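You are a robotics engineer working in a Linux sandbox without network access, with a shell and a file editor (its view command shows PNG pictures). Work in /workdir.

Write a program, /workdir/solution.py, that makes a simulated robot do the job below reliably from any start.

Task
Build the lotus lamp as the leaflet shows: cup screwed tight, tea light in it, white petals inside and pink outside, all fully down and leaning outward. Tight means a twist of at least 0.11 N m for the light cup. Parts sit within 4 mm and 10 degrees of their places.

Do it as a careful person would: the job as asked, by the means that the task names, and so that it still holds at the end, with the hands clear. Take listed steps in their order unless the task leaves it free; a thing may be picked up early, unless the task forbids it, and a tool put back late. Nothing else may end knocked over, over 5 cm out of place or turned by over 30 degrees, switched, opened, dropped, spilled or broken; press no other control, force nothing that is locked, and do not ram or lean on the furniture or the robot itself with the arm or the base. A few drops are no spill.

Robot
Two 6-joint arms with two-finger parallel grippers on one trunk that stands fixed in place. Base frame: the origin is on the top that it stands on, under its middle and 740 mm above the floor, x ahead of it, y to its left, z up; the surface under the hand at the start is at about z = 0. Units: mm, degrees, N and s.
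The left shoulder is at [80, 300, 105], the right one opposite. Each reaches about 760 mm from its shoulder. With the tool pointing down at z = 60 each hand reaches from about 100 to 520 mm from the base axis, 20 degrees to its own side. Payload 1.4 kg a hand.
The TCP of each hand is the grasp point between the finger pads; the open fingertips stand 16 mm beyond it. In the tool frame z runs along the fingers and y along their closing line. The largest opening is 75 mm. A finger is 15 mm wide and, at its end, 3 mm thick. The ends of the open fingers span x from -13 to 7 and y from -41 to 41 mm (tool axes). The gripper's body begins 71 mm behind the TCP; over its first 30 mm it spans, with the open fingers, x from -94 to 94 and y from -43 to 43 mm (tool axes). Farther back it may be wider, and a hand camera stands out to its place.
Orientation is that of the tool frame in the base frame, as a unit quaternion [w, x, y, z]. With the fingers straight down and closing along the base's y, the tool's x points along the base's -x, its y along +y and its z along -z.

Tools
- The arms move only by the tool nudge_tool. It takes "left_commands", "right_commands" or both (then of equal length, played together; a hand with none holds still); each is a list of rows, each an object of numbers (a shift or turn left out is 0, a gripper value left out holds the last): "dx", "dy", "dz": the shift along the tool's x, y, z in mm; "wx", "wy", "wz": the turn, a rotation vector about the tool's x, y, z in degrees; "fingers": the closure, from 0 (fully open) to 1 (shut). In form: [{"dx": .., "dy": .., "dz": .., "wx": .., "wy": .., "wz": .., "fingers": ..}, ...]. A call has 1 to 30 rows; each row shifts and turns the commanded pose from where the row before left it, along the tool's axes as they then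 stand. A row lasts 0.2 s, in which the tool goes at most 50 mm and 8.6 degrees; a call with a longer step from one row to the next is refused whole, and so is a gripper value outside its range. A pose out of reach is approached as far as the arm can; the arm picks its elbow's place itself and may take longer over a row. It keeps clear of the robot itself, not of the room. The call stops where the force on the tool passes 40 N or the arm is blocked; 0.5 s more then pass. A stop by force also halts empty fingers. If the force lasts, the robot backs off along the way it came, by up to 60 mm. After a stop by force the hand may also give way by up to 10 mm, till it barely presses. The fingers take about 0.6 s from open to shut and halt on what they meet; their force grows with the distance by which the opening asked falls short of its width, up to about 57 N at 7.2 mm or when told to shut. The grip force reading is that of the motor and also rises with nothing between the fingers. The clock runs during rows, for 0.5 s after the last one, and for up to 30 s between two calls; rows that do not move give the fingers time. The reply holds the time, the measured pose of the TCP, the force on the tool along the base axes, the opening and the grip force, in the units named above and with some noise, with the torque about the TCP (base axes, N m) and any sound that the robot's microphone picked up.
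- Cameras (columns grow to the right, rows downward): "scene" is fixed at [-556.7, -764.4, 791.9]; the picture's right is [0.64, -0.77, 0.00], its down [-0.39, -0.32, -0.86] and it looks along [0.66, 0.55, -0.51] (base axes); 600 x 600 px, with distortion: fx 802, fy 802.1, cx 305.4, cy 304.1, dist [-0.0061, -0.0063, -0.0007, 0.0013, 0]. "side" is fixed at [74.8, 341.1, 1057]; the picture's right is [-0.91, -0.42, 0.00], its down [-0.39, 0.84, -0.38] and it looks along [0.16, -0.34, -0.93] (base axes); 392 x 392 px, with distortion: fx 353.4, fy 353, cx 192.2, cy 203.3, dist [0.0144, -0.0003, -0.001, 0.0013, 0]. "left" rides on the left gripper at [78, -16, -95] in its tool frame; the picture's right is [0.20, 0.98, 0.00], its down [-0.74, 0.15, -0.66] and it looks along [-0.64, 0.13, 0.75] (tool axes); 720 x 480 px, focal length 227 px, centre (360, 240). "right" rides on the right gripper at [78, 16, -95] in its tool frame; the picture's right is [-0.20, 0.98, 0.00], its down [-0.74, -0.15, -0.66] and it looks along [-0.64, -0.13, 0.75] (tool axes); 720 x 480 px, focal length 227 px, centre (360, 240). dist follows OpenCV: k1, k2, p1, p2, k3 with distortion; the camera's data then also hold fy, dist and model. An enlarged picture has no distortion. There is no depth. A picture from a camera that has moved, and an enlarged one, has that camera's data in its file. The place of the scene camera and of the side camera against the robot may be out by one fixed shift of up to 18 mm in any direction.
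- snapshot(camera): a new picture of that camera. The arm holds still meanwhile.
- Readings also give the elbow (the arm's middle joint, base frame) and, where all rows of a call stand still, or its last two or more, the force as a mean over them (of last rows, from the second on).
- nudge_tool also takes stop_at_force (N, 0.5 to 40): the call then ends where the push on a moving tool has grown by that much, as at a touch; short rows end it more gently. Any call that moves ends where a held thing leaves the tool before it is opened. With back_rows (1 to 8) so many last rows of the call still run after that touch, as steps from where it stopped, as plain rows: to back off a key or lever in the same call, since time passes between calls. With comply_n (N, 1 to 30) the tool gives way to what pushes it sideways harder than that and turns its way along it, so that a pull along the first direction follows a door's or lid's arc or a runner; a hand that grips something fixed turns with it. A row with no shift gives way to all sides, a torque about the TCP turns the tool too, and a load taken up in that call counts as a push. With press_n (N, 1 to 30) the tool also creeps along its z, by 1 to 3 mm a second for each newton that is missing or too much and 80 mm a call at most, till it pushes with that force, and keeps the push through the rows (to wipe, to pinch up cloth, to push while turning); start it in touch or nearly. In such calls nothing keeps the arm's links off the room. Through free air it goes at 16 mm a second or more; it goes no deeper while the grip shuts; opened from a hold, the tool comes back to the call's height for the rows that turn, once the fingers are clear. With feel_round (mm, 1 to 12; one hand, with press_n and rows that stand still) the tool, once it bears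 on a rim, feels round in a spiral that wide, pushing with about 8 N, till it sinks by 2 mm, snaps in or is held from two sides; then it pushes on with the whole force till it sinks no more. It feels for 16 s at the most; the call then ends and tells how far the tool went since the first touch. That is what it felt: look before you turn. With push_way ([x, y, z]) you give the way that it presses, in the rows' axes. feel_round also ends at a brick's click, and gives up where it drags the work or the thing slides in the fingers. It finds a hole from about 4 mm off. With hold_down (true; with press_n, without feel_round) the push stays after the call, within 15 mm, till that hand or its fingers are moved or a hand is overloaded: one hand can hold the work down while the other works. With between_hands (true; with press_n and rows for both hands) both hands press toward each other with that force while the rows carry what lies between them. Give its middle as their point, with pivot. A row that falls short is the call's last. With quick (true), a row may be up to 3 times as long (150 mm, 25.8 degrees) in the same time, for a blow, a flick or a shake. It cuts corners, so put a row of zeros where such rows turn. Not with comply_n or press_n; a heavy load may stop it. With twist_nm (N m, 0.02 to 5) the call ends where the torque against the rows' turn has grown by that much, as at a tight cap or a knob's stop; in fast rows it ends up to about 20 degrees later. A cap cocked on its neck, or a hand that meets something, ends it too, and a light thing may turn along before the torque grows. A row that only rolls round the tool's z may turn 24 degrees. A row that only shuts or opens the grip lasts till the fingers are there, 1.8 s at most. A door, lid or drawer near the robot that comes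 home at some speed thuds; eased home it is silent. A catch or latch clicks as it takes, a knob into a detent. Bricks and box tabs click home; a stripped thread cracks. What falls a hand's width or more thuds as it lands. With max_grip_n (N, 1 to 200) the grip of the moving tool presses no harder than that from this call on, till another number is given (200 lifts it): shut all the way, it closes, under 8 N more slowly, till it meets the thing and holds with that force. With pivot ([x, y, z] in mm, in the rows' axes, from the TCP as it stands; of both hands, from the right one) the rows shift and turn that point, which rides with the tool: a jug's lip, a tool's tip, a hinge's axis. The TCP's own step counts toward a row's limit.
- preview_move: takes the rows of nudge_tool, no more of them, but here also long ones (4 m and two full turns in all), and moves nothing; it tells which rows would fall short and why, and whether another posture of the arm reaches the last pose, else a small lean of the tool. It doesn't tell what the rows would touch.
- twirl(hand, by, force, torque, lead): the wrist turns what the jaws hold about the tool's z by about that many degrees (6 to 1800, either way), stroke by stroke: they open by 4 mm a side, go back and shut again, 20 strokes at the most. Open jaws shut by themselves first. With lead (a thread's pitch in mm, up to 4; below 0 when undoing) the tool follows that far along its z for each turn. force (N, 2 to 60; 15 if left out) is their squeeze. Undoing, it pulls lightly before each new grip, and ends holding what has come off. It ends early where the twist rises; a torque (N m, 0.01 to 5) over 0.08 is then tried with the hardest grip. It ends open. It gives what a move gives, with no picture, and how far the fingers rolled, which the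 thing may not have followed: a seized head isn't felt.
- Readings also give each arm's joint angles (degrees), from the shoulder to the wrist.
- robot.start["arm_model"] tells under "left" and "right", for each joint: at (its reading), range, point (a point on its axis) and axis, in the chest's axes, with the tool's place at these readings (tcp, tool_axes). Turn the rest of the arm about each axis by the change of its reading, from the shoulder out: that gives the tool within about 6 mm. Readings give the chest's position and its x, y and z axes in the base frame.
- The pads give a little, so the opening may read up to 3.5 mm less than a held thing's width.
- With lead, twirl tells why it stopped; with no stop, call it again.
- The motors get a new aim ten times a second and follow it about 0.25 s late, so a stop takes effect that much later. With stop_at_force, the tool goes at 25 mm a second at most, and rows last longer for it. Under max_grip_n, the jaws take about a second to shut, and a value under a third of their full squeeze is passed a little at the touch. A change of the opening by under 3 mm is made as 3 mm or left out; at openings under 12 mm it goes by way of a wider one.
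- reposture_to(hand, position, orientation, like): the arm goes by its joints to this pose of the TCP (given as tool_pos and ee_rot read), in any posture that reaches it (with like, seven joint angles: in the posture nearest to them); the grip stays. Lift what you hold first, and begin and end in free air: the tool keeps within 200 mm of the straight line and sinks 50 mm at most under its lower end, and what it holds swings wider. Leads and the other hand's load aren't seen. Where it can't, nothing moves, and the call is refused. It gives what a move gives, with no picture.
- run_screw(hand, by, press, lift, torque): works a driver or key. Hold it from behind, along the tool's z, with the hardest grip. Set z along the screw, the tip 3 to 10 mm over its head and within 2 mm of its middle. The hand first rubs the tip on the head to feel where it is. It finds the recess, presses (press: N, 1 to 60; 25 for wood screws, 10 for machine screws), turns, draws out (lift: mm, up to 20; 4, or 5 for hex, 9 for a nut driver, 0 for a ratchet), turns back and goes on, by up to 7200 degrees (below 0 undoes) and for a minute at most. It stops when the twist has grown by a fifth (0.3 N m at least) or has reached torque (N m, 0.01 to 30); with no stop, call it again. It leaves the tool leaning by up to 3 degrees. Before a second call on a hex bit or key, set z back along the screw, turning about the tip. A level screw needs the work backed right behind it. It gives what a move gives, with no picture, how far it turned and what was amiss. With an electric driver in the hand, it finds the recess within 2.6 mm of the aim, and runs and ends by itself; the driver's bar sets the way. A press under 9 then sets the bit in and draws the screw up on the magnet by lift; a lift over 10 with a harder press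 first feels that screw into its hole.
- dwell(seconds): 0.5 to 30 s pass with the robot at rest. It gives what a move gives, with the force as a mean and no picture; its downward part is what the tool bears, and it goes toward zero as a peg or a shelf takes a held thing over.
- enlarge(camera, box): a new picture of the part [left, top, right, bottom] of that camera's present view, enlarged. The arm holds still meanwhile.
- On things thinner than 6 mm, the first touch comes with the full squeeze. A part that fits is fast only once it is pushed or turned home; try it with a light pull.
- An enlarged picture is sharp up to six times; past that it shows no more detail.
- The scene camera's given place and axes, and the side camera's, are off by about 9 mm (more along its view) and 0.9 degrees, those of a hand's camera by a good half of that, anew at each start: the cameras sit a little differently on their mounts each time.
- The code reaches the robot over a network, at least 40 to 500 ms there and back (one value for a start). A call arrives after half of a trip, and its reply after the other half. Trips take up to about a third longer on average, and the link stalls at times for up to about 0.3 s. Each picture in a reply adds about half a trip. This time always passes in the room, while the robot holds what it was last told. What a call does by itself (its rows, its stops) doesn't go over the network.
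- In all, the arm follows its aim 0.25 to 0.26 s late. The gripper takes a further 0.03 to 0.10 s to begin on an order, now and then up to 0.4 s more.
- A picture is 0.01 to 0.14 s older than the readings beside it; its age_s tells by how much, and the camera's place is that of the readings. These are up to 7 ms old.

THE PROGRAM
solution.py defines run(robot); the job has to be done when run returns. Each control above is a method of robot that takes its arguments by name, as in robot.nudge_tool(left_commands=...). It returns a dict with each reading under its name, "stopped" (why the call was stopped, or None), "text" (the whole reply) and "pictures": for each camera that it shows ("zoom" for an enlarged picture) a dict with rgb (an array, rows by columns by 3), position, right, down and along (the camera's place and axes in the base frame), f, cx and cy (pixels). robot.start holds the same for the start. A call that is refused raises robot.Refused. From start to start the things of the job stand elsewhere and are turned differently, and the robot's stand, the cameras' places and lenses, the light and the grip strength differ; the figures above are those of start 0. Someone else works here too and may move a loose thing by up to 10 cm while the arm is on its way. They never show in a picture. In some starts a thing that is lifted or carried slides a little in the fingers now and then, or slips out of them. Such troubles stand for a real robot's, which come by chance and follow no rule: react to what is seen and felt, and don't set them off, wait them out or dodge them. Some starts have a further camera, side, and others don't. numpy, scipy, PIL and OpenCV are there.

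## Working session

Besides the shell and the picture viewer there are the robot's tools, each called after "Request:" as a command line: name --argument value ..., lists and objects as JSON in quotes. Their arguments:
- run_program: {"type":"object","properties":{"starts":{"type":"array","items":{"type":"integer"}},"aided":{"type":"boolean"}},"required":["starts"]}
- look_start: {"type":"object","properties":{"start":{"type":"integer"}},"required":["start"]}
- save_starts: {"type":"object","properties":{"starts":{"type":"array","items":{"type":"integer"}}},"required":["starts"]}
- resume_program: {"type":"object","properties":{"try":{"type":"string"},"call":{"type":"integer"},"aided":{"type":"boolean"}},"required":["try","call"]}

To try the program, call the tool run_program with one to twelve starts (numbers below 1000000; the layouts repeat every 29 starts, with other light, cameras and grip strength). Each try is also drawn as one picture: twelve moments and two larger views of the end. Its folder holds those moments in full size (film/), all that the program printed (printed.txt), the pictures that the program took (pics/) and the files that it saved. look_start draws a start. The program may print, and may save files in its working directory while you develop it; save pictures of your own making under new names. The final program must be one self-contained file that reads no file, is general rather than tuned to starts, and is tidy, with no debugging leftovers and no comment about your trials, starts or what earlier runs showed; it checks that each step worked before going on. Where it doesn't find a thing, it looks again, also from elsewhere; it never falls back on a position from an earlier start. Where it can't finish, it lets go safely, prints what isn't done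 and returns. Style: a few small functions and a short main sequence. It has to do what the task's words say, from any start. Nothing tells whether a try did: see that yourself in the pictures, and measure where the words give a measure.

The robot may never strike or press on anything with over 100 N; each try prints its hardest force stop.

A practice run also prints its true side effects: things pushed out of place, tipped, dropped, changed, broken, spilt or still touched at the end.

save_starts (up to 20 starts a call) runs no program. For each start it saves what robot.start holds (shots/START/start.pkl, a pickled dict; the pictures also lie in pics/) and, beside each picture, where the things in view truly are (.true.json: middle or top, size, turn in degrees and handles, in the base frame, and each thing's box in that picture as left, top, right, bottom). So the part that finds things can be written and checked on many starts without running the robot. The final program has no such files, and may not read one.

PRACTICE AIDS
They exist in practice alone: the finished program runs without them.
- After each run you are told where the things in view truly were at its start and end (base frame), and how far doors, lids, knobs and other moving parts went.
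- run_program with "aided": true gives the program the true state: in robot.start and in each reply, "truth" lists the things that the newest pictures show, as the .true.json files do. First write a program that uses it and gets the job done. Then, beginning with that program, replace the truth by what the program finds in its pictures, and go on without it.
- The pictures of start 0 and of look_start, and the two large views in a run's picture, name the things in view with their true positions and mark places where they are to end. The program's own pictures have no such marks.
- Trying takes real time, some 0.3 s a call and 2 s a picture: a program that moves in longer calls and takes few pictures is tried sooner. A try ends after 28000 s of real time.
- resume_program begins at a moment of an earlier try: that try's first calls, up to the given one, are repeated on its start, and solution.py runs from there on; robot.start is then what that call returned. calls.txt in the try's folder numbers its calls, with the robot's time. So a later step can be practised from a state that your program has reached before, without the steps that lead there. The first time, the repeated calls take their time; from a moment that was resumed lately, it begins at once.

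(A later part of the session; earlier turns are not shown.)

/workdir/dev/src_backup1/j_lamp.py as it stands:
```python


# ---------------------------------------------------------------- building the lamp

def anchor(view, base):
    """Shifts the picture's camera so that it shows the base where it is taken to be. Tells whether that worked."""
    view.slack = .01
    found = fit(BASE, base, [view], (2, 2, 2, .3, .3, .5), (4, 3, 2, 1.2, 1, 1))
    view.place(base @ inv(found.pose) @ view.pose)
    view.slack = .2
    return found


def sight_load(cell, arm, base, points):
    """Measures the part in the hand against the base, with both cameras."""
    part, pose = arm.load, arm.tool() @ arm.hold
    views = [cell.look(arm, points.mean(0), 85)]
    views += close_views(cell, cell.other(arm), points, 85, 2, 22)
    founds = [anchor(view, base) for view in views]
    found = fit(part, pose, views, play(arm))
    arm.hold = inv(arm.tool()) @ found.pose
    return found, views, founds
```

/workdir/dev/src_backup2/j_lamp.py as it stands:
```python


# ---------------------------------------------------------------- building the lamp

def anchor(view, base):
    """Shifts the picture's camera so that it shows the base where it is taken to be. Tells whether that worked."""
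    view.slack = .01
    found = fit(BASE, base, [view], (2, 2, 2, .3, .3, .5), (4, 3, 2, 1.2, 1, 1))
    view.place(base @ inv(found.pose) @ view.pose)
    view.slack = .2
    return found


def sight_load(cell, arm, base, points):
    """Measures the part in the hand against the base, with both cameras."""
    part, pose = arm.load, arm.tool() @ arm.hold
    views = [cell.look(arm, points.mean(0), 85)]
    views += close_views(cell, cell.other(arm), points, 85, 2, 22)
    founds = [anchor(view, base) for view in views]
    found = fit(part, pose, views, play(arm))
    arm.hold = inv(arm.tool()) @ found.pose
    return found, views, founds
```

```bash
cd /workdir; cat src/j_lamp.py src/k_main.py; cat dev/tr.py dev/load.py dev/ed.py
```

```text
# ---------------------------------------------------------------- building the lamp

ORDER = (CUP, LIGHT, WHITE, PINK)


class Job:
    """What is known of the job: the base's pose, the parts that lie about, and the seats that are filled."""

    def __init__(self, robot):
        self.cell, self.base = Cell(robot), None
        self.loose, self.filled = [], set()
        self.turned, self.tight = 0., False

    def lamp(self):
        """Points on the lamp, as far as it is built."""
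        return apply(self.base, np.vstack([BASE.skin] + [apply(part.seats[k], part.skin) for part, k in self.filled]))

    def note(self, base=None):
        """Enters the lamp as an obstacle anew, at this pose if one is given."""
        self.base = self.base if base is None else base
        self.cell.put('lamp', self.lamp())

    def empty(self, part):
        return [k for k in range(len(part.seats)) if (part, k) not in self.filled]

    def missing(self):
        return [part for part in ORDER for _ in self.empty(part)]


class Endings:
    """The grips with which a part can be let go in an empty seat: their costs, and the seat for each.
    Seats that few grips serve are made cheap, so that they are filled while there is still a choice of parts."""

    def __init__(self, job, part):
        self.job, self.costs, self.places = job, {}, {}
        yaws = [0] if isinstance(part, Petal) else range(0, 360, 45)
        self.seats = [(k, part.seats[k] @ turn('z', yaw) @ shift(z=part.drop)) for k in job.empty(part) for yaw in yaws]
        self.ease = dict.fromkeys(job.empty(part), 1)
        grips = [grip for grip in grips_of(part) if grip.name != 'tab' and grip.pose[2, 2] < .3]
        found = [way for arm in job.cell.arms for way in self.ways(arm, grips, .5)]
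        for _, k, _, _ in found:
            self.ease[k] += 1
        self.enter(found)

    def ways(self, arm, grips, enough):
        return [((arm, grip), k, place, cost) for k, place in self.seats
                for grip, cost in placings(self.job.cell, arm, self.job.base @ place, grips, enough).items()]

    def enter(self, ways):
        for end, k, place, cost in ways:
            cost += 1.5 * np.log(self.ease[k])
            if cost < self.costs.get(end, np.inf):
                self.costs[end], self.places[end] = cost, (k, place)


def level_at(part, pose):
    """How low the fingers may go beside a measured part: they may just touch the table that it lies on."""
    lowest = apply(pose, part.skin)[:, 2].min()
    return (lowest if -8 < lowest < 4.5 else 0.) - .8


def starts_at(job, thing):
    """Costs and links of all grips that can pick the thing up; it costs more if others lie on it."""
    cell, skin = job.cell, thing.skin()
    others = [other.skin() for other in job.loose if other is not thing]
    covered = sum(((cdist(other[:, :2], skin[:, :2]) < 3) & (other[:, None, 2] > skin[:, 2] + 6)).any() for other in others)
    cell.put(thing, None)
    cell.floor = level_at(thing.part, thing.pose)
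    starts = [(cost + 4 * covered, (arm, grip, thing)) for arm in cell.arms for cost, grip in picks(cell, arm, thing.part, thing.pose)]
    cell.floor = 0.
    cell.put(thing, skin)
    return starts


def remeasure(job, arm, thing):
    """Measures a loose thing, and its neighbours as far as they show. Returns the pictures."""
    job.cell.park(job.cell.other(arm))
    thing.pose, views = measure(job.cell, arm, thing.part, thing.part.guesses(thing.pose))
    for other in job.loose:
        if other is not thing and cdist(other.skin(), thing.skin()).min() < 25:
            found = best_fit(other.part, other.part.guesses(other.pose), views)
            if sure(found) and found.count > 80:
                other.pose = found.pose
                job.cell.put(other, other.skin())
    return views


def fetch(job, part, endings):
    """Picks up the part of this kind that is easiest to bring to a seat. Returns the arm that holds it."""
    cell, measured, views = job.cell, None, []
    starts = {thing: starts_at(job, thing) for thing in job.loose if thing.part is part}
    if not starts:
        raise Trouble('no loose %s is to be seen' % part.name)
    for attempt in range(7):
        links = [(cost - (2 + attempt) * (link[::2] == measured), link) for each in starts.values() for cost, link in each]
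        if links:
            arm, grip, thing = (cheapest(cell, part, links, endings.costs) or [min(links, key=lambda item: item[0])[1]])[0]
        else:
            thing = list(starts)[attempt % len(starts)]
            arm, grip = cell.arms[int(thing.pose[1, 3] < 0)], None
        if (arm, thing) == measured and grip:
            seize(cell, arm, part, thing.pose, grip, views)
            job.loose.remove(thing)
            cell.put(thing, None)
            cell.slide(arm, shift(z=35) @ arm.tool(arm.goal()), 12)
            return arm
        measured, views = (arm, thing), remeasure(job, arm, thing)
        starts[thing] = starts_at(job, thing)
    raise Trouble('no %s can be picked up' % part.name)


def lay_down(job, arm):
    """Puts the part in the hand on a free spot of the table, if it can where both arms reach it."""
    cell, part = job.cell, arm.load
    spots = grid(np.arange(140, 480, 20), np.arange(-460, 461, 20), [20])
    spots = spots[np.argsort(abs(spots[:, 1]) / 8 + abs(spots[:, 0] - 280) / 8 - np.minimum(cell.tree.query(spots)[0], 85))[:25]]
    lying = turn('x', (105, -55)) if isinstance(part, Petal) else [np.eye(4)]
    for attitude in [*lying, *turn('x', 180) @ turn('y', (0, 30, -30)) @ arm.hold]:
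        poses = turn('z', np.arange(0, 360, 20)) @ attitude @ shift(*-part.centre)
        poses = shift(*-apply(poses, part.centre).T) @ poses
        lowest = min(apply(poses[0], part.skin)[:, 2].min(), apply(poses[0] @ inv(arm.hold), FINGERTIPS)[2] - 3)
        poses = (shift(spots[:, 0], spots[:, 1], 2 - lowest)[:, None] @ poses).reshape(-1, 4, 4)
        tools = [replace(arm.grip, pose=pose @ inv(arm.hold), cost=k / 150) for k, pose in enumerate(poses)]
        ways = options(cell, arm, tools, [(np.eye(4), 0, None), (np.eye(4), 30, None), (shift(z=40), 0, 0)], 0)
        if ways:
            tool = min(ways, key=ways.get).pose
            cell.park(cell.other(arm))
            cell.travel(arm, arm.solve(shift(z=40) @ tool)[0])
            cell.slide(arm, tool, 5, stop_at_force=15)
            let_go(cell, arm)
            return
    raise Trouble('there is no room to put the %s down' % part.name)


def anchor(job, views):
    """Finds the base in these pictures, and shifts their cameras so that they agree on its pose."""
    found = []
    for view in views:
        view.slack = .01
        found.append(fit(BASE, job.base, [view], (2.5, 2.5, 2, .3, .3, 1), (5, 3, 2, 1.2, 1, 1)))
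    good = [each for each in found if each.share > .5 and each.count > 40]
    if not good:
        raise Trouble('the base is not where it was')
    job.note(upright(job.base @ motion(np.mean([twist(inv(job.base) @ each.pose) for each in good], 0))))
    for view, each in zip(views, found):
        view.slack = .2 if any(each is one for one in good) else 1.5
        view.place(job.base @ inv(each.pose) @ view.pose if view.slack < 1 else view.pose)


def sight_load(job, arm, anew):
    """Measures the part in the hand against the base with both cameras; `anew`, the other one first seeks its places."""
    cell, part, other = job.cell, arm.load, job.cell.other(arm)
    pose = arm.tool() @ arm.hold
    entering = apply(pose, part.balls[part.balls[:, 2] < 30])
    middle = (apply(pose, part.centre) + apply(job.base, BASE.centre)) / 2
    views = [cell.look(arm, middle, 90)]
    if anew:
        views += close_views(cell, other, entering, 90, 2, 22)
    elif not other.parked():
        views.append(cell.look(other, entering.mean(0), 90))
    anchor(job, views)
    found = best_fit(part, holds(arm), views)
    if found.share < .2:
        raise Trouble('the %s is not seen in the hand' % part.name)
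    return found.pose


def seat(job, arm, k, place):
    """Sets the part in the hand into its seat and lets go. Tells False, with the part still held, if that needs another plan."""
    cell, part = job.cell, arm.load

    def lower(height, step=3., aside=(0, 0), **stops):
        return cell.slide(arm, job.base @ place @ shift(*aside, height) @ inv(arm.hold), step, **stops)

    def off(pose):
        return (inv(job.base @ place) @ pose)[:3, 3]

    mouth = part.mouth - part.drop
    cell.park(cell.other(arm))
    cell.travel(arm, arm.solve(job.base @ place @ shift(z=APPROACH) @ inv(arm.hold))[0])
    for attempt in range(4):
        lower(mouth + 11, 6)
        arm.hold = inv(arm.tool()) @ sight_load(job, arm, True)
        if not placings(cell, arm, job.base @ place, [held(arm)], -3):
            break
        aside = RNG.normal(0, .4 * attempt, 2)
        lower(mouth + 4, 3, aside)
        cell.settle(arm, arm.hold[:3, 3], .6, 3)
        lower(max(mouth - 7, 0), 2, aside, stop_at_force=20)
        believed, seen = off(arm.tool() @ arm.hold), off(sight_load(job, arm, False))
        if max(believed[2], seen[2]) < mouth - 3 and norm(seen[:2]) < 3:
            lower(-1, 3, stop_at_force=20)
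            let_go(cell, arm, 7, 25)
            job.filled.add((part, k))
            job.note()
            return True
    cell.withdraw(arm, shift(z=APPROACH - off(arm.tool() @ arm.hold)[2]) @ arm.tool(arm.goal()))
    return False


def fit_part(job, part):
    """Brings one part of this kind from the table to an empty seat."""
    endings = Endings(job, part)
    arm = fetch(job, part, endings)
    for _ in range(6):
        grip = held(arm)
        endings.enter(endings.ways(arm, [grip], -1))
        links = cheapest(job.cell, part, [(0, (arm, grip, arm))], endings.costs)
        if not links:
            break
        if len(links) > 1:
            arm = hand_over(job.cell, arm, *links[1][1:])
        elif seat(job, arm, *endings.places[arm, grip]):
            return
    raise Trouble('the %s cannot be seated as it is held' % part.name)


def longest_stroke(job):
    """The arm that can turn the cup farthest in one go, with its grips along that way, 5 degrees apart and clockwise."""
    best, place = (None, []), job.base @ CUP.seats[0] @ shift(z=3)
    for arm, lean in itertools.product(job.cell.arms, (0, -12, 12, -20, 20)):
        grip = grips_at('wall', shift(z=22), 45.6, [6.], [180 + lean])[0]
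        grips = [replace(grip, pose=place @ turn('z', -yaw) @ grip.pose) for yaw in range(0, 360, 5)]
        free = options(job.cell, arm, grips, [(shift(z=up), 0, None) for up in (0, 35)], 1.5)
        for first in range(len(grips)):
            stroke = list(itertools.takewhile(free.__contains__, grips[first:] + grips[:first]))[:40]
            if len(stroke) > len(best[1]) + abs(lean) / 6:
                best = arm, stroke
    if len(best[1]) < 6:
        raise Trouble('no arm can turn the cup')
    return best


def tighten(job):
    """Screws the cup down stroke by stroke, till it stands against the asked twist twice in a row."""
    cell = job.cell
    arm, stroke = longest_stroke(job)
    arm.grip, planned = stroke[0], job.base
    cell.park(cell.other(arm))
    cell.travel(arm, arm.solve(shift(z=35) @ stroke[len(stroke) // 2].pose)[0], arm.grip.opening)
    anchor(job, [cell.look(arm, apply(job.base, BASE.centre), 100)])
    poses = job.base @ inv(planned) @ np.array([grip.pose for grip in stroke])
    cell.slide(arm, poses[len(poses) // 2], 6, stop_at_force=20)
    path, at, stands = arm.solve(poses)[0], len(poses) // 2, 0
    for _ in range(30):
        if at:
            cell.follow(arm, path[:at][::-1])
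        cell.shut(arm, 28)
        if abs(arm.width - 44) > 3:
            job.filled.discard((CUP, 0))
            raise Trouble('the cup is not on its stud')
        start = arm.tool()
        stopped = cell.follow(arm, np.linspace(path[0], path[5], 13)[1:] if stands else path[1:], twist_nm=.25 if stands else .2)
        advance = apart(start, arm.tool())[1]
        at = int(norm(path - arm.q).argmin())
        job.turned += advance
        stands = (stands + 1 if advance < 8 else 1) if stopped else 0
        cell.open_to(arm, arm.grip.opening)
        if stands == 3:
            job.tight = True
            cell.withdraw(arm, shift(z=35) @ arm.tool(arm.goal()))
            return
        cell.follow(arm, path[[at]])
    raise Trouble('the cup does not get tight')


# ---------------------------------------------------------------- the job

def inspect(job):
    """Looks the lamp over, and notes which seats are truly filled."""
    cell = job.cell
    arm = cell.arms[int(job.base[1, 3] < 0)]
    cell.park(cell.other(arm))
    job.note(find_base(cell, arm, job.base))
    if job.tight:
        views = close_views(cell, arm, apply(job.base, circle(60, 90)), 135, 3, 48, 170)
        job.filled = {(CUP, 0)} | {(part, k) for part in ORDER[1:] for k, place in enumerate(part.seats)
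                                   if shown(part, job.base @ place, views) > .7}
        job.note()


def survey(job):
    """Finds the parts that are still needed, and all that is in the way."""
    cell = job.cell
    cell.middle = job.base[1, 3]
    places = grid(np.arange(90, 601, 50), cell.middle + np.arange(-500, 501, 50), [10])
    told = np.tile(np.eye(3) / 6, (len(places), 1, 1))
    views = [view for arm in cell.arms for view in overviews(cell, arm, told, places)]
    job.note(find_base(cell, cell.arms[1], job.base))
    job.loose, rest = read_table(views, job.lamp(), cell.middle, job.missing())
    cell.floor, cell.wall = 0., 750.
    cell.put('rest', rest)
    for thing in job.loose:
        cell.put(thing, thing.skin())


def clear_hands(job):
    """Lets go of what is not safely held, puts down what is, and takes both arms out of the way."""
    cell = job.cell
    if all(arm.load for arm in cell.arms):
        let_go(cell, cell.arms[0])
    for arm in sorted(cell.arms, key=lambda arm: bool(arm.load)):
        if arm.pinching and not arm.load:
            cell.open_to(arm, arm.width + 12 if arm.width > 3.5 else 14)
        if cell.clearance(arm, arm.q) < 12:
            cell.withdraw(arm, shift(z=APPROACH) @ arm.tool() if arm.load else arm.tool() @ shift(z=-APPROACH))
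        if arm.load:
            lay_down(job, arm)
        cell.park(arm)


def build(job):
    """Goes on from whatever state the job is in, up to the last check."""
    if job.base is None:
        job.note(calibrate(job.cell))
    else:
        job.cell.forget(135. if len(job.filled) > 1 else 100.)
        inspect(job)
    survey(job)
    for part in ORDER:
        while job.empty(part):
            fit_part(job, part)
        if not job.tight:
            tighten(job)
    inspect(job)
    if job.missing():
        raise Trouble('a %s is not in its seat' % job.missing()[0].name)


def run(robot):
    job = Job(robot)
    for step in [build, clear_hands] * 2:
        try:
            step(job)
        except Trouble as trouble:
            print('Trouble:', trouble)
        else:
            if step is clear_hands and job.tight and not job.missing():
                print('The lamp is built.')
                return
    print('Not done:', ', '.join([part.name for part in job.missing()] + ['tightening the cup'] * (not job.tight)))
# development: step log and checkpoints around the real program
from aid import *
import load as M, traceback
R=None; JOB=[None]; LIMIT=[1e9]
def T(): return R.t
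def note(*a): R.say('==',*a); print(f'#{R.n} t{T():.0f}',*a,file=NOTES,flush=True)
def nm(x):
    if isinstance(x,(Arm,Part,Grip)): return x.name
    if isinstance(x,Thing): return f'{x.part.name}@{apply(x.pose,x.part.centre).round().astype(int).tolist()}'
    if isinstance(x,(int,np.integer)): return str(x)
    return ''
def wrap(name,after=None):
    f=getattr(M,name)
    def g(*a,**k):
        if R.t>LIMIT[0]: note('time limit'); raise SystemExit
        note(name,*filter(None,map(nm,a)))
        try: r=f(*a,**k)
        except Trouble as e:
            if not hasattr(e,'told'): e.told=1; note('!!!!',name,e,[f.name+':'+str(f.lineno) for f in traceback.extract_tb(e.__traceback__)[1:] if f.name not in('g','<lambda>')])
            raise
        if after: after(r,*a)
        return r
    setattr(M,name,g)
def truth(names,near):
    if not R.truth: return ''
    c=[t for t in R.truth if any(n in t['name'] for n in names)]
    if not c: return ''
    t=min(c,key=lambda t:norm(np.array(t['centre'])-near)); return t['centre'],t['yaw'],t['tilt']
def ck(name):
    job=JOB[0]; d={k:v for k,v in job.cell.__dict__.items() if k not in('robot','tree')}
    pickle.dump((d,{k:v for k,v in job.__dict__.items() if k!='cell'},R.n),open(f'ck{R.n:04d}_{name}.pkl','wb'))
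def a_survey(r,job): note('  base',twist(job.base)[[0,1,5]].round(),[nm(t) for t in job.loose]); ck('survey')
def a_fit(r,job,part): ck(part.name.split()[0])
def a_seize(r,cell,arm,part,pose,grip,views): note('  width %.1f of %.1f'%(arm.width,grip.width),'slid',twist(inv(grip.pose)@inv(arm.hold)).round(1))
def a_sight(r,job,arm,anew):
    P=job.base@arm.load.seats; S=P[norm(P[:,:2,3]-r[:2,3]).argmin()]; s=''
    B=[truepose(t)[1] for t in R.truth or [] if t['name']=='lotus base']
    if B:
        G=frame_map(job.base,R.truth); part=arm.load; V=np.vstack([c for _,c in part.solids]); c=(V.max(0)+V.min(0))/2
        c2=[t for t in R.truth if truepose(t)[0] is part]
        if c2:
            t=min(c2,key=lambda t:norm(apply(G,np.array(t['centre'],float))-apply(r,c))); s=('true centre - seen',(apply(inv(S),apply(G,np.array(t['centre'],float)))-apply(inv(S)@r,c)).round(1),'tilt',t['tilt'])
    note('  seen',twist(inv(S)@r).round(1),'believed',twist(inv(S)@arm.tool()@arm.hold).round(1),*s)
def a_inspect(r,job): note('  filled',sorted((p.name[0],k) for p,k in job.filled))
_shown=M.shown
def shown(part,pose,views):
    r=_shown(part,pose,views); R.say('    shown',part.name,round(r,2)); 
    if len(views)>1 or r<.7: note('  shown',part.name,round(r,2))
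    return r
M.shown=shown
_best=M.best_fit
def best_fit(part,guesses,views,*a,**k):
    was=SNAP[0]; SNAP[0]=False; f=_best(part,guesses,views,*a,**k); SNAP[0]=was
    if len(views)<8:
        note('  best_fit',part.name,[v.n for v in views],'share %.2f n %d'%(f.share,f.count),'moved %.1f/%.0f'%(norm(apply(f.pose,part.centre)-apply(guesses[0][0],part.centre)),apart(f.pose,guesses[0][0])[1]))
        if was:
            for v,d in zip(views,f.shifts): snap(v,[(part,shift(*d)@f.pose)],'' if not os.path.exists(f'o{v.n:03d}.jpg') else 'n')
    return f
M.best_fit=best_fit
for n,a in dict(calibrate=None,survey=a_survey,inspect=a_inspect,clear_hands=None,lay_down=None,fit_part=a_fit,remeasure=None,seize=a_seize,hand_over=None,seat=None,sight_load=a_sight,
                tighten=lambda r,job:(note('  turned',round(job.turned)),ck('tight')),build=None).items(): wrap(n,a)
_init=Job.__init__
def init(s,robot): _init(s,robot); JOB[0]=s
Job.__init__=init
def begin(robot):
    global R,NOTES
    R=Log(robot); NOTES=open('notes.txt','w'); return R
def resume(robot,path):
    R=begin(robot); d,j,n=pickle.load(open(glob.glob(path)[0],'rb')); R.n=n
    cell=Cell.__new__(Cell); cell.__dict__.update(d); cell.robot=R; cell.put('mast',Cell.MAST)
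    for a in cell.arms: a.read(robot.start)
    job=Job.__new__(Job); job.__dict__.update(j); job.cell=cell; JOB[0]=job
    return job
import glob as _g, os as _o
for _f in sorted(_g.glob('/workdir/src/*.py')): exec(compile(open(_f).read(),_f,'exec'))
np.set_printoptions(suppress=True,linewidth=200,precision=2)
import pickle,sys,time
PAL=np.array([(0,0,0),(160,80,30),(160,80,255),(255,255,255),(120,120,120),(0,255,255),(0,160,0),(40,90,140),(0,0,160)],np.uint8)
def overlay(view,rgb,items=(),labels=False):
    im=(PAL[view.labels] if labels else rgb[...,::-1]).copy()
    if not labels: im[view.labels==HIDDEN]=im[view.labels==HIDDEN]//2+np.array([0,0,50],np.uint8)
    for shape,pose in items:
        for c,P,n in shape.edges(view,pose):
            if not len(P): continue
            miss,ok,vis=view.match(c,P,n,1.)
            for p,m,o in zip(view.project(P),miss,ok):
                if abs(p).max()<3000: cv2.circle(im,tuple((p*16).astype(int)),20,(0,255,0) if o and abs(m)<.6 else (0,0,255),-1,cv2.LINE_AA,4)
    return im
def tile(ims,cols,w,out='/workdir/dev/v.png'):
    ims=[cv2.resize(i,(w,int(i.shape[0]*w/i.shape[1])),interpolation=cv2.INTER_AREA) for i in ims]
    h=max(i.shape[0] for i in ims); ims=[np.pad(i,((0,h-i.shape[0]),(0,0),(0,0))) for i in ims]
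    while len(ims)%cols: ims.append(ims[0]*0)
    cv2.imwrite(out,np.vstack([np.hstack(ims[i:i+cols]) for i in range(0,len(ims),cols)]))
def truepose(t):
    n=t['name']
    if n=='lotus base': return BASE,shift(*t['centre'][:2])@turn('z',t['yaw']-18)
    if n=='light cup': return CUP,shift(*t['centre'])@shift(z=-14)
    if n=='battery tea light': return LIGHT,shift(*t['centre'])@shift(z=-22.5)
    if n!='lotus petal': return None,None
    k=PINK if t['size'][0]>50 else WHITE; V=np.vstack([c for _,c in k.solids]); c=(V.max(0)+V.min(0))/2
    return k,shift(*t['centre'])@turn('z',t['yaw'])@turn('x',(1 if t['tilt']>85 else -1)*t['tilt'])@shift(*-c)
def sub(f,a,b,n=1):
    f='/workdir/src/'+[x for x in sorted(__import__('os').listdir('/workdir/src')) if x.startswith(f)][0]
    s=open(f).read(); assert s.count(a)>=1,(f,a); assert n==0 or s.count(a)==1,('many',f,a); open(f,'w').write(s.replace(a,b))
```

```bash
cd /workdir; cat dev/aid.py dev/hooks.py dev/sn.py; ls runs | tail -20; ls runs/043*/ | head -30; grep -h shown runs/043*/notes.txt | head -80
```

```text
# development: checkpoints and a world made from the truth
from hooks import *
import copyreg,os,json,glob
def _part(n): return {p.name:p for p in (WHITE,PINK,CUP,LIGHT,DRUM,RACK)}[n]
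for _c in (Part,Petal,Round,Cup): copyreg.pickle(_c,lambda p:(_part,(p.name,)))
def _obj(cls,d):
    o=getattr(load,cls).__new__(getattr(load,cls)); o.__dict__.update(d); return o
for _n in ('Arm','Grip','Thing','Fit'):
    if hasattr(load,_n): copyreg.pickle(getattr(load,_n),lambda o:(_obj,(type(o).__name__,o.__dict__)))
START=int(os.getcwd().split('start')[-1]) if 'start' in os.getcwd() else 0
def save(cell,name,**extra):
    d={k:v for k,v in cell.__dict__.items() if k not in('robot','tree')}
    pickle.dump((d,cell.robot.n,cell.robot.known,extra),open(f'/workdir/dev/ck/{START}_{name}.pkl','wb'))
    print('checkpoint',name,'call',cell.robot.n); cell.robot.say('CHECKPOINT',name,cell.robot.n)
def restore(robot,name):
    d,n,known,extra=pickle.load(open(f'/workdir/dev/ck/{START}_{name}.pkl','rb'))
    cell=Cell.__new__(Cell); cell.__dict__.update(d); cell.robot=Log(robot); cell.robot.n=n; cell.robot.known=known; cell.put('mast',Cell.MAST)
    for a in cell.arms: a.read(robot.start)
    return cell,extra
def layout(s):
    th={}
    for f in _g.glob(f'/workdir/shots/{s%29}/pics/*.true.json'):
        for t in json.load(open(f))['things']: th[(t['name'],tuple(t['centre']))]=t
    return list(th.values())
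import glob as _g
def frame_map(base,truth):
    B=truepose([t for t in truth if t['name']=='lotus base'][0])[1]
    return min((base@turn('z',72*k)@inv(B) for k in range(5)),key=lambda G:abs(twist(G)[5]))
def boxpts(t,G):
    w,h,z=t['size']; n=lambda v:int(v/5)+2
    P=np.vstack([grid(np.linspace(-w/2,w/2,n(w)),np.linspace(-h/2,h/2,n(h)),[z/2]),grid(np.linspace(-w/2,w/2,n(w)),[-h/2,h/2],np.linspace(-z/2,z/2,n(z))),grid([-w/2,w/2],np.linspace(-h/2,h/2,n(h)),np.linspace(-z/2,z/2,n(z)))])
    return apply(G@shift(*t['centre'])@turn('z',t['yaw']),P)
def brief(R,*names):
    return [(t['name'][-5:],t['centre'],t['yaw'],t['tilt']) for t in R.truth if any(n in t['name'] for n in names)]
def rel(R,seat,G=None):
    """true pose of the petal nearest to a seat, in the true seat's frame"""
    R.snapshot(camera='side') if 'side' in R.cams else R.snapshot(camera='scene')
    B=[truepose(t)[1] for t in R.truth if t['name']=='lotus base']
    c=[t for t in R.truth if t['name']=='lotus petal']
    if not c or not B: return None
    t=min(c,key=lambda t:norm(np.array(t['centre'])-seat[:3,3]-[0,0,50])); part,P=truepose(t)
    S=B[0]@part.slots@shift(z=-SLOT_DEPTH); S=S[norm(S[:,:3,3]-seat[:3,3]).argmin()]
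    V=np.vstack([c for _,c in part.solids]); c=(V.max(0)+V.min(0))/2
    return 'centre off',(apply(inv(S),np.array(t['centre']))-c).round(1).tolist(),'yaw',round((t['yaw']-twist(S)[5]+180)%360-180),'tilt',t['tilt']
Log.cams=('side',)
# development hooks: log of calls, overlays
import load,re
from load import *
class Log:
    def __init__(s,robot): s.r=robot; s.start=robot.start; s.Refused=robot.Refused; s.truth=robot.start.get('truth'); s.f=open('log.txt','w'); s.n=0; s.t=0; s.looks=0; s.rgb=None; s.known={}
    def say(s,*a): print(*a,file=s.f,flush=True)
    def __getattr__(s,k):
        def call(**a):
            r=getattr(s.r,k)(**a); s.n+=1; s.last=r; s.t=r.get('time',s.t)
            if r.get('truth'): s.truth=r['truth']
            if k in('snapshot','enlarge'): s.pic=list(r['pictures'].values())[0]; s.rgb=s.pic['rgb']
            else:
                h='left' if 'left_commands' in a or a.get('hand')=='left' else 'right'
                s.say(f"#{s.n} t={r['time']} {k} {h} n={len(a.get(h+'_commands',()))}",{x:y for x,y in a.items() if 'commands' not in x} or '',r[h+'_tool_pos'],'F',r[h+'_contact_force'],'M',r[h+'_moment'],'w',r[h+'_width'],r[h+'_finger_force'],'STOP '+str(r['stopped']) if r['stopped'] else '')
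                extra=[l for l in r['text'].split('\n') if not re.match(r'(left|right)_[a-z_ ]*:|time:|chest',l) and 'joints allow' not in l]
                if extra: s.say('    |',' | '.join(extra)[:600])
            return r
        return call
_look=Cell.look
def look(cell,arm,*a,**k):
    v=_look(cell,arm,*a,**k); v.rgb=cell.robot.rgb; v.n=cell.robot.n; v.R=cell.robot
    cell.robot.looks+=1
    with open('views.pkl','ab') as f: pickle.dump(dict(n=v.n,k=cell.robot.looks,arm=arm.name,pic={x:y for x,y in cell.robot.pic.items() if x!='rgb'},truth=cell.robot.truth,
        arms=[{x:getattr(b,x) for x in('reading','q','width','errors','table_tone','hold')} for b in cell.arms]),f)
    return v
Cell.look=look
_follow=Cell.follow
def follow(cell,arm,path,**k):
    r=_follow(cell,arm,path,**k); T=arm.shoulder@chain(np.array(path[-1]))[-1]
    cell.robot.say('    lag',arm.reading[:3,3]-T[:3,3],twist(arm.reading@inv(T))[3:],'q',arm.q.round(0)); return r
Cell.follow=follow
def snap(view,items,name=''):
    cv2.imwrite(f'o{view.n:03d}{name}.jpg',overlay(view,view.rgb,items))

_fit=load.fit
SNAP=[True]
def fit(shape,pose,views,*a,**k):
    f=_fit(shape,pose,views,*a,**k)
    R=getattr(views[-1],'R',None)
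    if R is not None and shape is not DRUM:
        R.say('    fit',getattr(shape,'name','base'),[v.n for v in views],'moved',twist(inv(pose@shift(*shape.centre))@f.pose@shift(*shape.centre)),'share %.2f n %d'%(f.share,f.count),'shifts',norm(f.shifts).round(1))
        if SNAP[0] and shape is not BASE:
            for v,d in zip(views,f.shifts): snap(v,[(shape,shift(*d)@f.pose)])
    return f
load.fit=fit
def replay(run,which=None):
    """yields views of a run"""
    import glob
    files=[f for f in sorted(glob.glob(run+'/pics/*.png'),key=lambda f:int(f.split('/')[-1].split('_')[0])) if '/000_' not in f]
    st=pickle.load(open('/workdir/shots/0/start.pkl','rb')); f=open(run+'/views.pkl','rb')
    while True:
        try: d=pickle.load(f)
        except EOFError: return
        if which is not None and d['n'] not in which: continue
        class R:
            start=st; n=d['n']
            def snapshot(s,camera): return dict(pictures={camera:s.pic})
        r=R(); r.pic=dict(d['pic'],rgb=cv2.imread(files[d['k']-1])[...,::-1].copy()); c=Cell(r)
        for a,x in zip(c.arms,d['arms']): a.__dict__.update(x)
        v=_look(c,c.arms[d['arm']=='right']); v.rgb=r.pic['rgb']; v.n=d['n']; v.truth=d['truth']; v.cell=c
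        yield v
import sys,re
for f in sys.argv[1:]:
    print('=====',f)
    L=open(f).read().split('\n'); bf=''
    for l in L:
        m=re.match(r'#(\d+) t(\d+) (.*)',l)
        if not m: continue
        n,t,r=m.groups()
        if r.startswith('sight_load'): kind=r.split()[-1][0]; continue
        if 'best_fit' in r: bf=re.sub(r'.*share','sh',r); continue
        if 'shown' in r or 'base [' in r: continue
        r=re.sub(r'\s+',' ',r).replace('[ ','[').replace(' ]',']')
        if r.startswith(' seen'):
            v=[np_ for np_ in re.findall(r'\[([^\]]*)\]',r)]
            print(n,kind,'S',v[0],'| B',' '.join(v[1].split()[:3]),'| T-S',v[2] if len(v)>2 else '',bf.split(' moved')[0])
        else: print(n,'t'+t,r[:150])
041_start0
042_start0
043_start100
043_start101
043_start102
043_start103
043_start104
043_start105
043_start106
043_start107
043_start108
043_start109
043_start110
043_start111
044_start0
044_start1
044_start2
044_start3
044_start4
044_start5
runs/043_start100/:
calls.txt
ck0073_survey.pkl
ck0101_cup.pkl
ck0162_tight.pkl
ck0355_tea.pkl
ck0628_survey.pkl
film
film.png
log.txt
notes.txt
o076.jpg
o078.jpg
o081.jpg
o089.jpg
o091.jpg
o093.jpg
o097.jpg
o098.jpg
o164.jpg
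o166.jpg
o169.jpg
o178.jpg
o180.jpg
o182.jpg
o188.jpg
o189.jpg
o191.jpg
o194.jpg
o196.jpg
#594 t1008   shown tea light 0.71
#594 t1008   shown white petal 0.1
#594 t1008   shown white petal 0.61
#594 t1008   shown white petal 0.03
#594 t1008   shown white petal 0.02
#594 t1008   shown white petal 0.12
#594 t1008   shown pink petal 0.03
#594 t1008   shown pink petal 0.02
#594 t1008   shown pink petal 0.02
#594 t1008   shown pink petal 0.04
#594 t1008   shown pink petal 0.03
#477 t849   shown tea light 0.84
#477 t849   shown white petal 0.06
#477 t849   shown white petal 0.03
#477 t849   shown white petal 0.08
#477 t849   shown white petal 0.05
#477 t849   shown white petal 0.03
#477 t849   shown pink petal 0.08
#477 t849   shown pink petal 0.02
#477 t849   shown pink petal 0.03
#477 t849   shown pink petal 0.02
#477 t849   shown pink petal 0.02
#466 t721   shown tea light 0.76
#466 t721   shown white petal 0.07
#466 t721   shown white petal 0.03
#466 t721   shown white petal 0.02
#466 t721   shown white petal 0.07
#466 t721   shown white petal 0.03
#466 t721   shown pink petal 0.06
#466 t721   shown pink petal 0.02
#466 t721   shown pink petal 0.04
#466 t721   shown pink petal 0.02
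#466 t721   shown pink petal 0.02
#549 t863   shown white petal 0.67
#229 t485   shown tea light 0.02
#229 t485   shown white petal 0.18
#229 t485   shown white petal 0.11
#229 t485   shown white petal 0.04
#229 t485   shown white petal 0.02
#229 t485   shown white petal 0.03
#229 t485   shown pink petal 0.05
#229 t485   shown pink petal 0.02
#229 t485   shown pink petal 0.02
#229 t485   shown pink petal 0.02
#229 t485   shown pink petal 0.06
#315 t639   shown white petal 0.67
#431 t824   shown white petal 0.67
#246 t491   shown tea light 0.78
#246 t491   shown white petal 0.16
#246 t491   shown white petal 0.07
#246 t491   shown white petal 0.02
#246 t491   shown white petal 0.04
#246 t491   shown white petal 0.07
#246 t491   shown pink petal 0.11
#246 t491   shown pink petal 0.03
#246 t491   shown pink petal 0.03
#246 t491   shown pink petal 0.03
#246 t491   shown pink petal 0.03
#372 t707   shown tea light 0.02
#372 t707   shown white petal 0.19
#372 t707   shown white petal 0.03
#372 t707   shown white petal 0.02
#372 t707   shown white petal 0.05
#372 t707   shown white petal 0.16
#372 t707   shown pink petal 0.03
#372 t707   shown pink petal 0.02
#372 t707   shown pink petal 0.04
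#372 t707   shown pink petal 0.03
#372 t707   shown pink petal 0.03
#178 t364   shown tea light 0.02
#178 t364   shown white petal 0.15
#178 t364   shown white petal 0.08
#178 t364   shown white petal 0.02
#178 t364   shown white petal 0.02
#178 t364   shown white petal 0.15
#178 t364   shown pink petal 0.14
#178 t364   shown pink petal 0.02
#178 t364   shown pink petal 0.02
#178 t364   shown pink petal 0.07
#178 t364   shown pink petal 0.05
```

```bash
cd /workdir; cat dev/e_fric.py; python3 dev/sn.py $(ls runs/043*/notes.txt | sed -n 4,4p) | head -120
```

```text
from aid import *
POST=[[43,24,84,33,10,11],[30,30,80,20,30,40],[20,35,70,60,-10,60],[45,10,100,10,20,-30],[35,20,95,60,-25,20],[50,35,60,40,0,0]]
def run(robot):
    R=Log(robot); cell=Cell(R); arm=cell.arms[START%2]; rec=[]
    for a in cell.arms: cell.park(a)
    def go(tag,path,**k):
        cell.follow(arm,path,**k); rec.append((tag,np.array(path[-1]),arm.q.copy(),np.array(R.last[arm.name+'_joint angles']),arm.reading.copy(),arm.force.copy(),R.t))
    def wait(tag):
        cell.command(arm,'dwell',seconds=1.5); rec.append((tag,rec[-1][1],arm.q.copy(),np.array(R.last[arm.name+'_joint angles']),arm.reading.copy(),arm.force.copy(),R.t))
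    for n in range(2):
        q=np.array(POST[(START//2+3*n)%6],float)*[-arm.side,1,1,1,-arm.side,-arm.side]
        T=arm.tool(q); T[2,3]=175; q=arm.solve(T)[0]
        cell.travel(arm,q)
        u=np.array([1,1,1,1.5,1.5,1.5])
        go('pre',[q-2*u]); go('up0',[q]); wait('wait')
        for k in range(1,8): go('rev',[q-.15*k*u])
        wait('wait')
        for k in range(6,-1,-1): go('fwd',[q-.15*k*u])
        at=lambda *z:arm.solve(shift(z=np.array(z,float))@T)[0]
        for rep in range(2):
            go('top',at(6,12,18)); go('down',at(12,6,0))
        wait('wait')
        for z in(-2,-4,-6,-8): go('step',at(z))
        go('top',at(6,12,18)); go('slow',at(15,12,9,6,3,0),stop_at_force=20); go('slow2',at(-2,-4,-6,-8),stop_at_force=20)
        for k in range(12): go('rand',[q+RNG.normal(0,.5,6)*u])
    pickle.dump(rec,open('rec.pkl','wb'))
===== runs/043_start103/notes.txt
0 t0 build
0 t0 calibrate
40 t85 survey
74 t140 fit_part cup
74 t140 remeasure right cup@[169, -88, 18]
78 t160 seize right cup wall
85 t171  width 44.5 of 45.6 slid [-0. 0. 0.7 0. 0.2 0.]
86 t173 seat right 0
93 T S -2.3 -1.1 20.5 1. 0.8 179.8 | B -1.3 -1.1 19.9 | T-S -0. 0.6 -0.5 sh 0.45 n 99
99 F S 0.9 0.1 4.7 2.4 0.4 -180. | B -1.4 -0.1 4.1 | T-S -0.5 0. -0.7 sh 0.37 n 41
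102 t196 tighten
158 t359  turned 1058
158 t359 fit_part tea light
158 t359 remeasure right tea light@[162, 27, 28]
162 t368 seize right tea light wall
169 t380  width 36.7 of 38.0 slid [-0.2 -0. 0.8 0. -0. 0.]
170 t381 seat right 0
177 T S 0.5 -2.7 22. -6.5 -0.5 3. | B -1. -1.9 21.4 | T-S 0.3 -0.6 -1.8 sh 0.77 n 106
184 F S -0.5 0.4 11. 1.2 0.1 0.2 | B 0.4 -1.4 6.9 | T-S 0.3 -1.3 -6. sh 0.63 n 55
190 T S 0.2 4.3 25.4 12.5 0. -0.1 | B 0.1 1.5 24.9 | T-S -0. 2. -1.9 sh 0.80 n 98
197 F S 1.3 6.5 -4.2 -7.1 -0.1 0.2 | B 1.5 0.2 3.9 | T-S -1.1 -7.9 5.4 sh 0.51 n 42
203 T S 0.3 -0.1 23.4 -4.9 0.4 0.2 | B 2.3 1. 23.8 | T-S -0.3 -0.4 -1.3 sh 0.84 n 111
210 F S 0.2 -0.8 11.1 -1.4 0.3 0.1 | B 0.8 -0.2 4.2 | T-S 0.3 -0.6 -9.1 sh 0.72 n 63
216 T S 0.7 1. 23.4 3.1 0.1 0.1 | B -1. 0.7 23.4 | T-S 0.1 0.9 -1.4 sh 0.72 n 119
223 F S 0.5 -0.7 5.8 -14.9 -0.4 -0.1 | B 1.3 1.2 5.6 | T-S -0.3 -3.7 -1. sh 0.57 n 68
226 t456 fit_part white petal
226 t456 remeasure right white petal@[431, -377, 13]
231 t473 seize right white petal blade
238 t485  width 43.7 of 46.5 slid [-0.6 0. 0.3 0. -0. -0.]
239 t486 seat right 0
246 T S 0.4 1. 30.3 -0. -0.2 2.7 | B -0.5 0.3 31.9 | T-S 0.2 -0.5 -0. sh 0.89 n 162
253 F S 1.9 0.1 13.8 -0.3 0. -0.3 | B 1.2 0.4 14.1 | T-S -1.4 -0.6 0.6 sh 0.87 n 106
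256 t512 fit_part white petal
256 t512 remeasure right white petal@[271, -355, 18]
261 t528 seize right white petal blade
267 t539  width 43.7 of 46.5 slid [-0.3 0. 0. 0. 0.2 0.]
268 t540 seat right 3
276 T S -2.2 -1.1 34.3 0.3 -1.6 -1.1 | B -2.5 0.3 32.9 | T-S -0.1 0.1 -1. sh 0.65 n 107
283 F S -0.5 0.5 16.7 1.7 0.8 -2.1 | B 0.7 1.3 12.8 | T-S -0.9 0.8 -4.6 sh 0.69 n 78
289 T S -0.2 -0.1 29.3 -0.7 -0.3 -0.7 | B 0.1 0.3 30. | T-S -0.2 0.4 0.1 sh 0.66 n 115
296 F S 3.7 -1.5 19.6 -1.1 -2.6 2.6 | B 3.3 -1.9 18.9 | T-S 1.4 -0.2 -0.1 sh 0.55 n 57
302 T S 1. 1.5 27. 1.1 0.9 -0.1 | B 1.4 -0.3 27.8 | T-S -0.2 0.4 0.1 sh 0.62 n 107
309 F S -1.2 0.3 19.8 -2. 2. 7.9 | B -0.5 1.4 15.5 | T-S -0.4 -1. -4.1 sh 0.60 n 53
315 T S 2. -0.8 29.3 -1.4 -0.9 0.3 | B 2.5 0.5 30.1 | T-S 0.4 -0.3 0.2 sh 0.61 n 101
322 F S -1.3 0.4 19.8 -4.2 3.5 7.7 | B -0.3 0.3 14.8 | T-S -0.4 -3.9 -4.6 sh 0.53 n 43
323 t623 seat right 3
331 T S -0.9 0.2 32.4 0. 0.2 1.7 | B -1.3 0.3 31.6 | T-S 0.6 -0.3 -1.1 sh 0.80 n 96
337 F S -0.3 0.2 19.7 -3.6 4.2 -3.7 | B -0.2 1.8 11.7 | T-S -4.1 -3. -7.6 sh 0.71 n 39
343 T S 1.2 -1.4 29.4 0.5 0. -2.7 | B 1. -1.4 30.3 | T-S 0. -0.2 -0.2 sh 0.71 n 115
350 F S -0.9 0. 19.7 -0.5 2.8 5.3 | B -0.1 1.5 13.3 | T-S -0.9 -0.5 -6.3 sh 0.61 n 54
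356 T S 2.3 -1.1 29.9 -1. -0.9 2.1 | B 2.4 -1.7 30.4 | T-S 0.4 -0.7 -0.4 sh 0.73 n 106
362 F S -1.8 -0.2 19.3 2.3 3.6 4.1 | B -0.6 0.6 13.7 | T-S -0.8 0.8 -7.3 sh 0.58 n 45
368 T S -1.3 -0.5 29.6 1.8 1.1 -1.7 | B -0.5 0.1 30.5 | T-S -0.2 -0.2 -0.6 sh 0.66 n 131
375 F S 2.2 3. 20. 4.7 -2.8 1.1 | B 0.6 0.3 15.3 | T-S -0.3 0.7 -6.3 sh 0.68 n 70
376 t701 seat right 3
384 T S -0.9 0.1 33.9 0.3 -0.9 0. | B -1.8 -0.7 33.7 | T-S 0.2 -0. -0.6 sh 0.69 n 120
389 F S -0.3 -0.8 16.6 3. 2.6 -1.8 | B 0.8 -1.4 14.6 | T-S -2.5 2.1 -2.7 sh 0.57 n 63
395 T S -1.3 0.9 29.9 1.4 0.5 -1.8 | B 0.1 -0.8 30.9 | T-S 0.2 0.2 0.2 sh 0.68 n 132
402 F S -4.5 -10.9 15.5 -17.5 3.9 -8.9 | B 0.1 -0.4 11.1 | T-S -1.5 -2.2 0.9 sh 0.50 n 51
408 T S 0.1 -0.8 28.5 -1.7 -0.1 2.2 | B 0.8 -0.5 28.5 | T-S -0.1 -0.6 0.1 sh 0.67 n 95
415 F S -2.3 -1.7 17.8 1.2 3.9 3.8 | B -0.5 -2.5 13.3 | T-S -0.6 1.5 -4.6 sh 0.71 n 61
421 T S -1.4 0.8 28.9 2.4 0.4 -0.8 | B -1.1 -0.8 29.8 | T-S -0.5 -0.1 0. sh 0.65 n 115
428 F S -1.2 -3.1 17.7 -0.8 -1. -1.2 | B -0.3 -5. 18.7 | T-S 0.5 -0.8 1.8 sh 0.75 n 85
429 t773 seat right 3
437 T S -2.9 -0.1 34. 0.6 0.3 0.5 | B -3.4 0.1 33. | T-S -0.7 0.3 -1.8 sh 0.55 n 98
444 F S -2.4 5.4 19. 6.6 0.8 -2.2 | B -0.2 -2.5 15.1 | T-S 0.1 -0.2 -5.5 sh 0.63 n 69
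450 T S -1.5 0.4 29.2 -1.1 -1.4 1. | B -1.8 -0.3 29.3 | T-S 1.2 -0.5 -0.7 sh 0.60 n 86
456 F S -2.1 0.2 12.3 0.6 2.1 -1.8 | B -1.7 0.1 12.1 | T-S 0.8 -0.7 -1.1 sh 0.51 n 59
459 t819 fit_part white petal
459 t819 remeasure right white petal@[476, -197, 10]
464 t835 seize right white petal tab
471 t848  width 17.2 of 18.0 slid [0.4 -0. 0.5 0. 0.2 0.]
472 t850 hand_over right blade
477 t860 seize left white petal blade
485 t875  width 42.2 of 46.5 slid [-0.4 0. -0.5 0. -0. 0.]
487 t878 seat left 2
495 T S 4.1 4. 32.8 0.8 -1.2 -0.7 | B 1.4 3.4 31.6 | T-S -1.2 -0.3 -1.6 sh 0.71 n 130
500 F S 0.1 0.3 19.4 7.6 0.6 -8.1 | B 0. -6.2 19.4 | T-S -1.3 2.2 -1. sh 0.58 n 70
506 T S 0.9 3.2 30.5 5.3 -0.5 -0.7 | B 0.8 -2.9 31.4 | T-S -0.6 0.5 -0.9 sh 0.73 n 115
512 F S 0.4 -1.5 14.7 -2.1 -0. -4.9 | B 0. -0.2 13.9 | T-S -2.2 -0.5 -1. sh 0.62 n 77
515 t923 fit_part white petal
515 t923 remeasure right white petal@[165, -220, 12]
520 t941 seize right white petal tab
526 t951  width 17.2 of 18.0 slid [-0.1 0. -0.9 0. -0.1 0.]
527 t952 hand_over right blade
532 t962 seize left white petal blade
540 t978  width 42.2 of 46.5 slid [-0.3 0. -0.8 -0. -0. 0.]
542 t981 seat left 4
550 T S 2.3 -3.9 31.1 -5.5 -3.4 -2.3 | B -1.5 -2.6 31.3 | T-S -0.2 -2.7 0.4 sh 0.64 n 122
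555 F S 0.7 -3.3 16.9 -1.6 -0.5 1.2 | B -0. 0.6 14. | T-S -0.8 -1.4 -2.3 sh 0.60 n 73
561 T S -2.1 1.8 34. 4.3 1.2 -2.4 | B -1.3 1.5 32.3 | T-S -0.3 -0.9 -1.3 sh 0.71 n 115
568 F S 1.4 -1. 19.6 -12.5 -1.9 -2.2 | B -1. 11.1 16.4 | T-S -0.7 -2.3 -0.1 sh 0.70 n 81
574 T S 2.5 -11. 32.2 -11.7 -1.3 -1.9 | B 0. 0.3 28.6 | T-S -2.1 -0.2 -2. sh 0.53 n 84
581 F S 1.9 -0.3 20.2 -6.9 -1.7 -0. | B 0.4 8. 18.4 | T-S -1. -1. -1.4 sh 0.63 n 62
587 T S 2. -8.4 33.1 -8.7 0. 7.2 | B 2.4 0.3 32.8 | T-S 0.1 0.8 0.2 sh 0.68 n 127
592 F S 0.1 -6.3 15.1 -8.1 -0.2 -2.6 | B -0.4 0.8 11.2 | T-S -0.4 0.1 -2. sh 0.72 n 56
593 t1058 seat left 4
601 T S 1.6 -1.9 32.9 -2.5 -0. 0.5 | B -0.1 0.4 33.1 | T-S 0.3 -1.6 -0.1 sh 0.63 n 87
608 F S -3.6 -2.4 15.9 -4.5 6.4 1.9 | B -0.3 -0.1 13.8 | T-S -1.5 -2.4 -1.4 sh 0.49 n 43
614 T S -3.1 0.4 29.3 1.1 -0.6 1.7 | B -1.9 0.6 29.4 | T-S 1.2 -0.6 -0.2 sh 0.78 n 82
620 F S -3.4 -4.1 15.7 -0.9 2.4 2.4 | B -1.3 0.5 14.7 | T-S 2.3 2.4 -1.2 sh 0.75 n 48
626 T S -2.4 1.9 31.3 6.9 0.7 -0.3 | B -2.9 1.3 30.6 | T-S -0.3 3.8 -1.8 sh 0.66 n 65
631 t1113 time limit
```

```bash
cd /workdir; cat dev/t23.py; cat > dev/t24.py <<'E'
from load import *
import glob
for f in sorted(glob.glob('/workdir/runs/044_start*/rec.pkl')):
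    rec=pickle.load(open(f,'rb')); print(f)
    for n in range(2):
        r=rec[n*len(rec)//2:(n+1)*len(rec)//2]
        up=np.mean([x[2]-x[1] for x in r if x[0] in('up0',)]+[x[2]-x[1] for x in r if x[0]=='fwd'][-1:],0)
        rev=np.mean([x[2]-x[1] for x in r if x[0]=='rev'][-2:],0)
        print('  q',r[1][1].round(),'up',up.round(2),'rev',rev.round(2),'band',(rev-up).round(2))
E
cd dev; python3 t24.py
```

```text
import sys; sys.path.insert(0,'/workdir/dev')
from load import *
def fromja(ja): return ja[[0,1,3,4,5,6]]*[-1,1,1,1,-1,-1]+[0,0,0,0,90,0]
for s in sys.argv[1:]:
    rec=pickle.load(open(f'runs/044_start{s}/rec.pkl','rb'))
    D=np.array([fromja(r[3])-r[2] for r in rec]); print('ja - unchain',D.mean(0),D.std(0))
    E=np.array([twist(inv(chain(r[2])[-1])@chain(fromja(r[3]))[-1]) for r in rec]); print('pose diff',E.mean(0),E.std(0))
    last=None
    for tag,c,q,ja,T,F,t in rec[:(86 if s==sys.argv[1] else 0)]:
        j=fromja(ja); P=chain(c)[-1]; d=chain(q)[-1][:3,3]-P[:3,3]
        if tag!='rand': print('%-6s'%tag,'dcmd',(c-(c if last is None else last)).round(1),'lag',(j-c).round(2),'tcp',d.round(1),F)
        last=c
/workdir/runs/044_start0/rec.pkl
  q [-43.  25.  67.  49. -10. -11.] up [-0.15 -0.33  0.3  -0.31 -0.21 -0.19] rev [-0.07  0.11 -0.17  0.47  0.09  0.11] band [ 0.09  0.44 -0.47  0.78  0.3   0.29]
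  q [-45.  10. 102.   8. -20.  30.] up [-0.18 -0.46  0.07 -0.08 -0.29 -0.3 ] rev [-0.02 -0.08  0.02  0.61  0.09 -0.04] band [ 0.16  0.38 -0.05  0.69  0.37  0.26]
/workdir/runs/044_start1/rec.pkl
  q [43. 25. 67. 49. 10. 11.] up [-0.13  0.13 -0.96  0.37 -0.35 -0.41] rev [ 0.01  0.08 -0.07  0.19  0.23  0.18] band [ 0.15 -0.05  0.89 -0.18  0.57  0.59]
  q [ 45.  10. 102.   8.  20. -30.] up [ 0.16 -0.04 -0.37  0.05 -0.06 -0.1 ] rev [ 0.03  0.2  -0.18  0.58  0.09  0.41] band [-0.13  0.24  0.19  0.53  0.15  0.51]
/workdir/runs/044_start4/rec.pkl
  q [-20.  41.  38.  86.  10. -60.] up [-0.13 -0.37  0.66 -0.44 -0.47 -0.23] rev [0.06 0.06 0.12 0.06 0.21 0.23] band [ 0.19  0.44 -0.54  0.5   0.68  0.47]
  q [-50.  37.  51.  47.   0.   0.] up [-0.05  0.1  -0.57  0.13 -0.25 -0.42] rev [ 0.07 -0.2   0.31 -0.03  0.36  0.22] band [ 0.12 -0.3   0.88 -0.16  0.61  0.65]
/workdir/runs/044_start5/rec.pkl
  q [ 20.  41.  38.  86. -10.  60.] up [-0.01 -0.25  0.44 -0.55 -0.09 -0.22] rev [ 0.28  0.41 -0.9   0.45  0.44  0.26] band [ 0.29  0.65 -1.34  0.99  0.53  0.48]
  q [50. 37. 51. 47. -0. -0.] up [ 0.25 -0.61  0.97 -1.11  0.34  0.  ] rev [ 0.35  0.34 -0.8   0.38  0.73  0.59] band [ 0.1   0.95 -1.77  1.49  0.38  0.59]
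```

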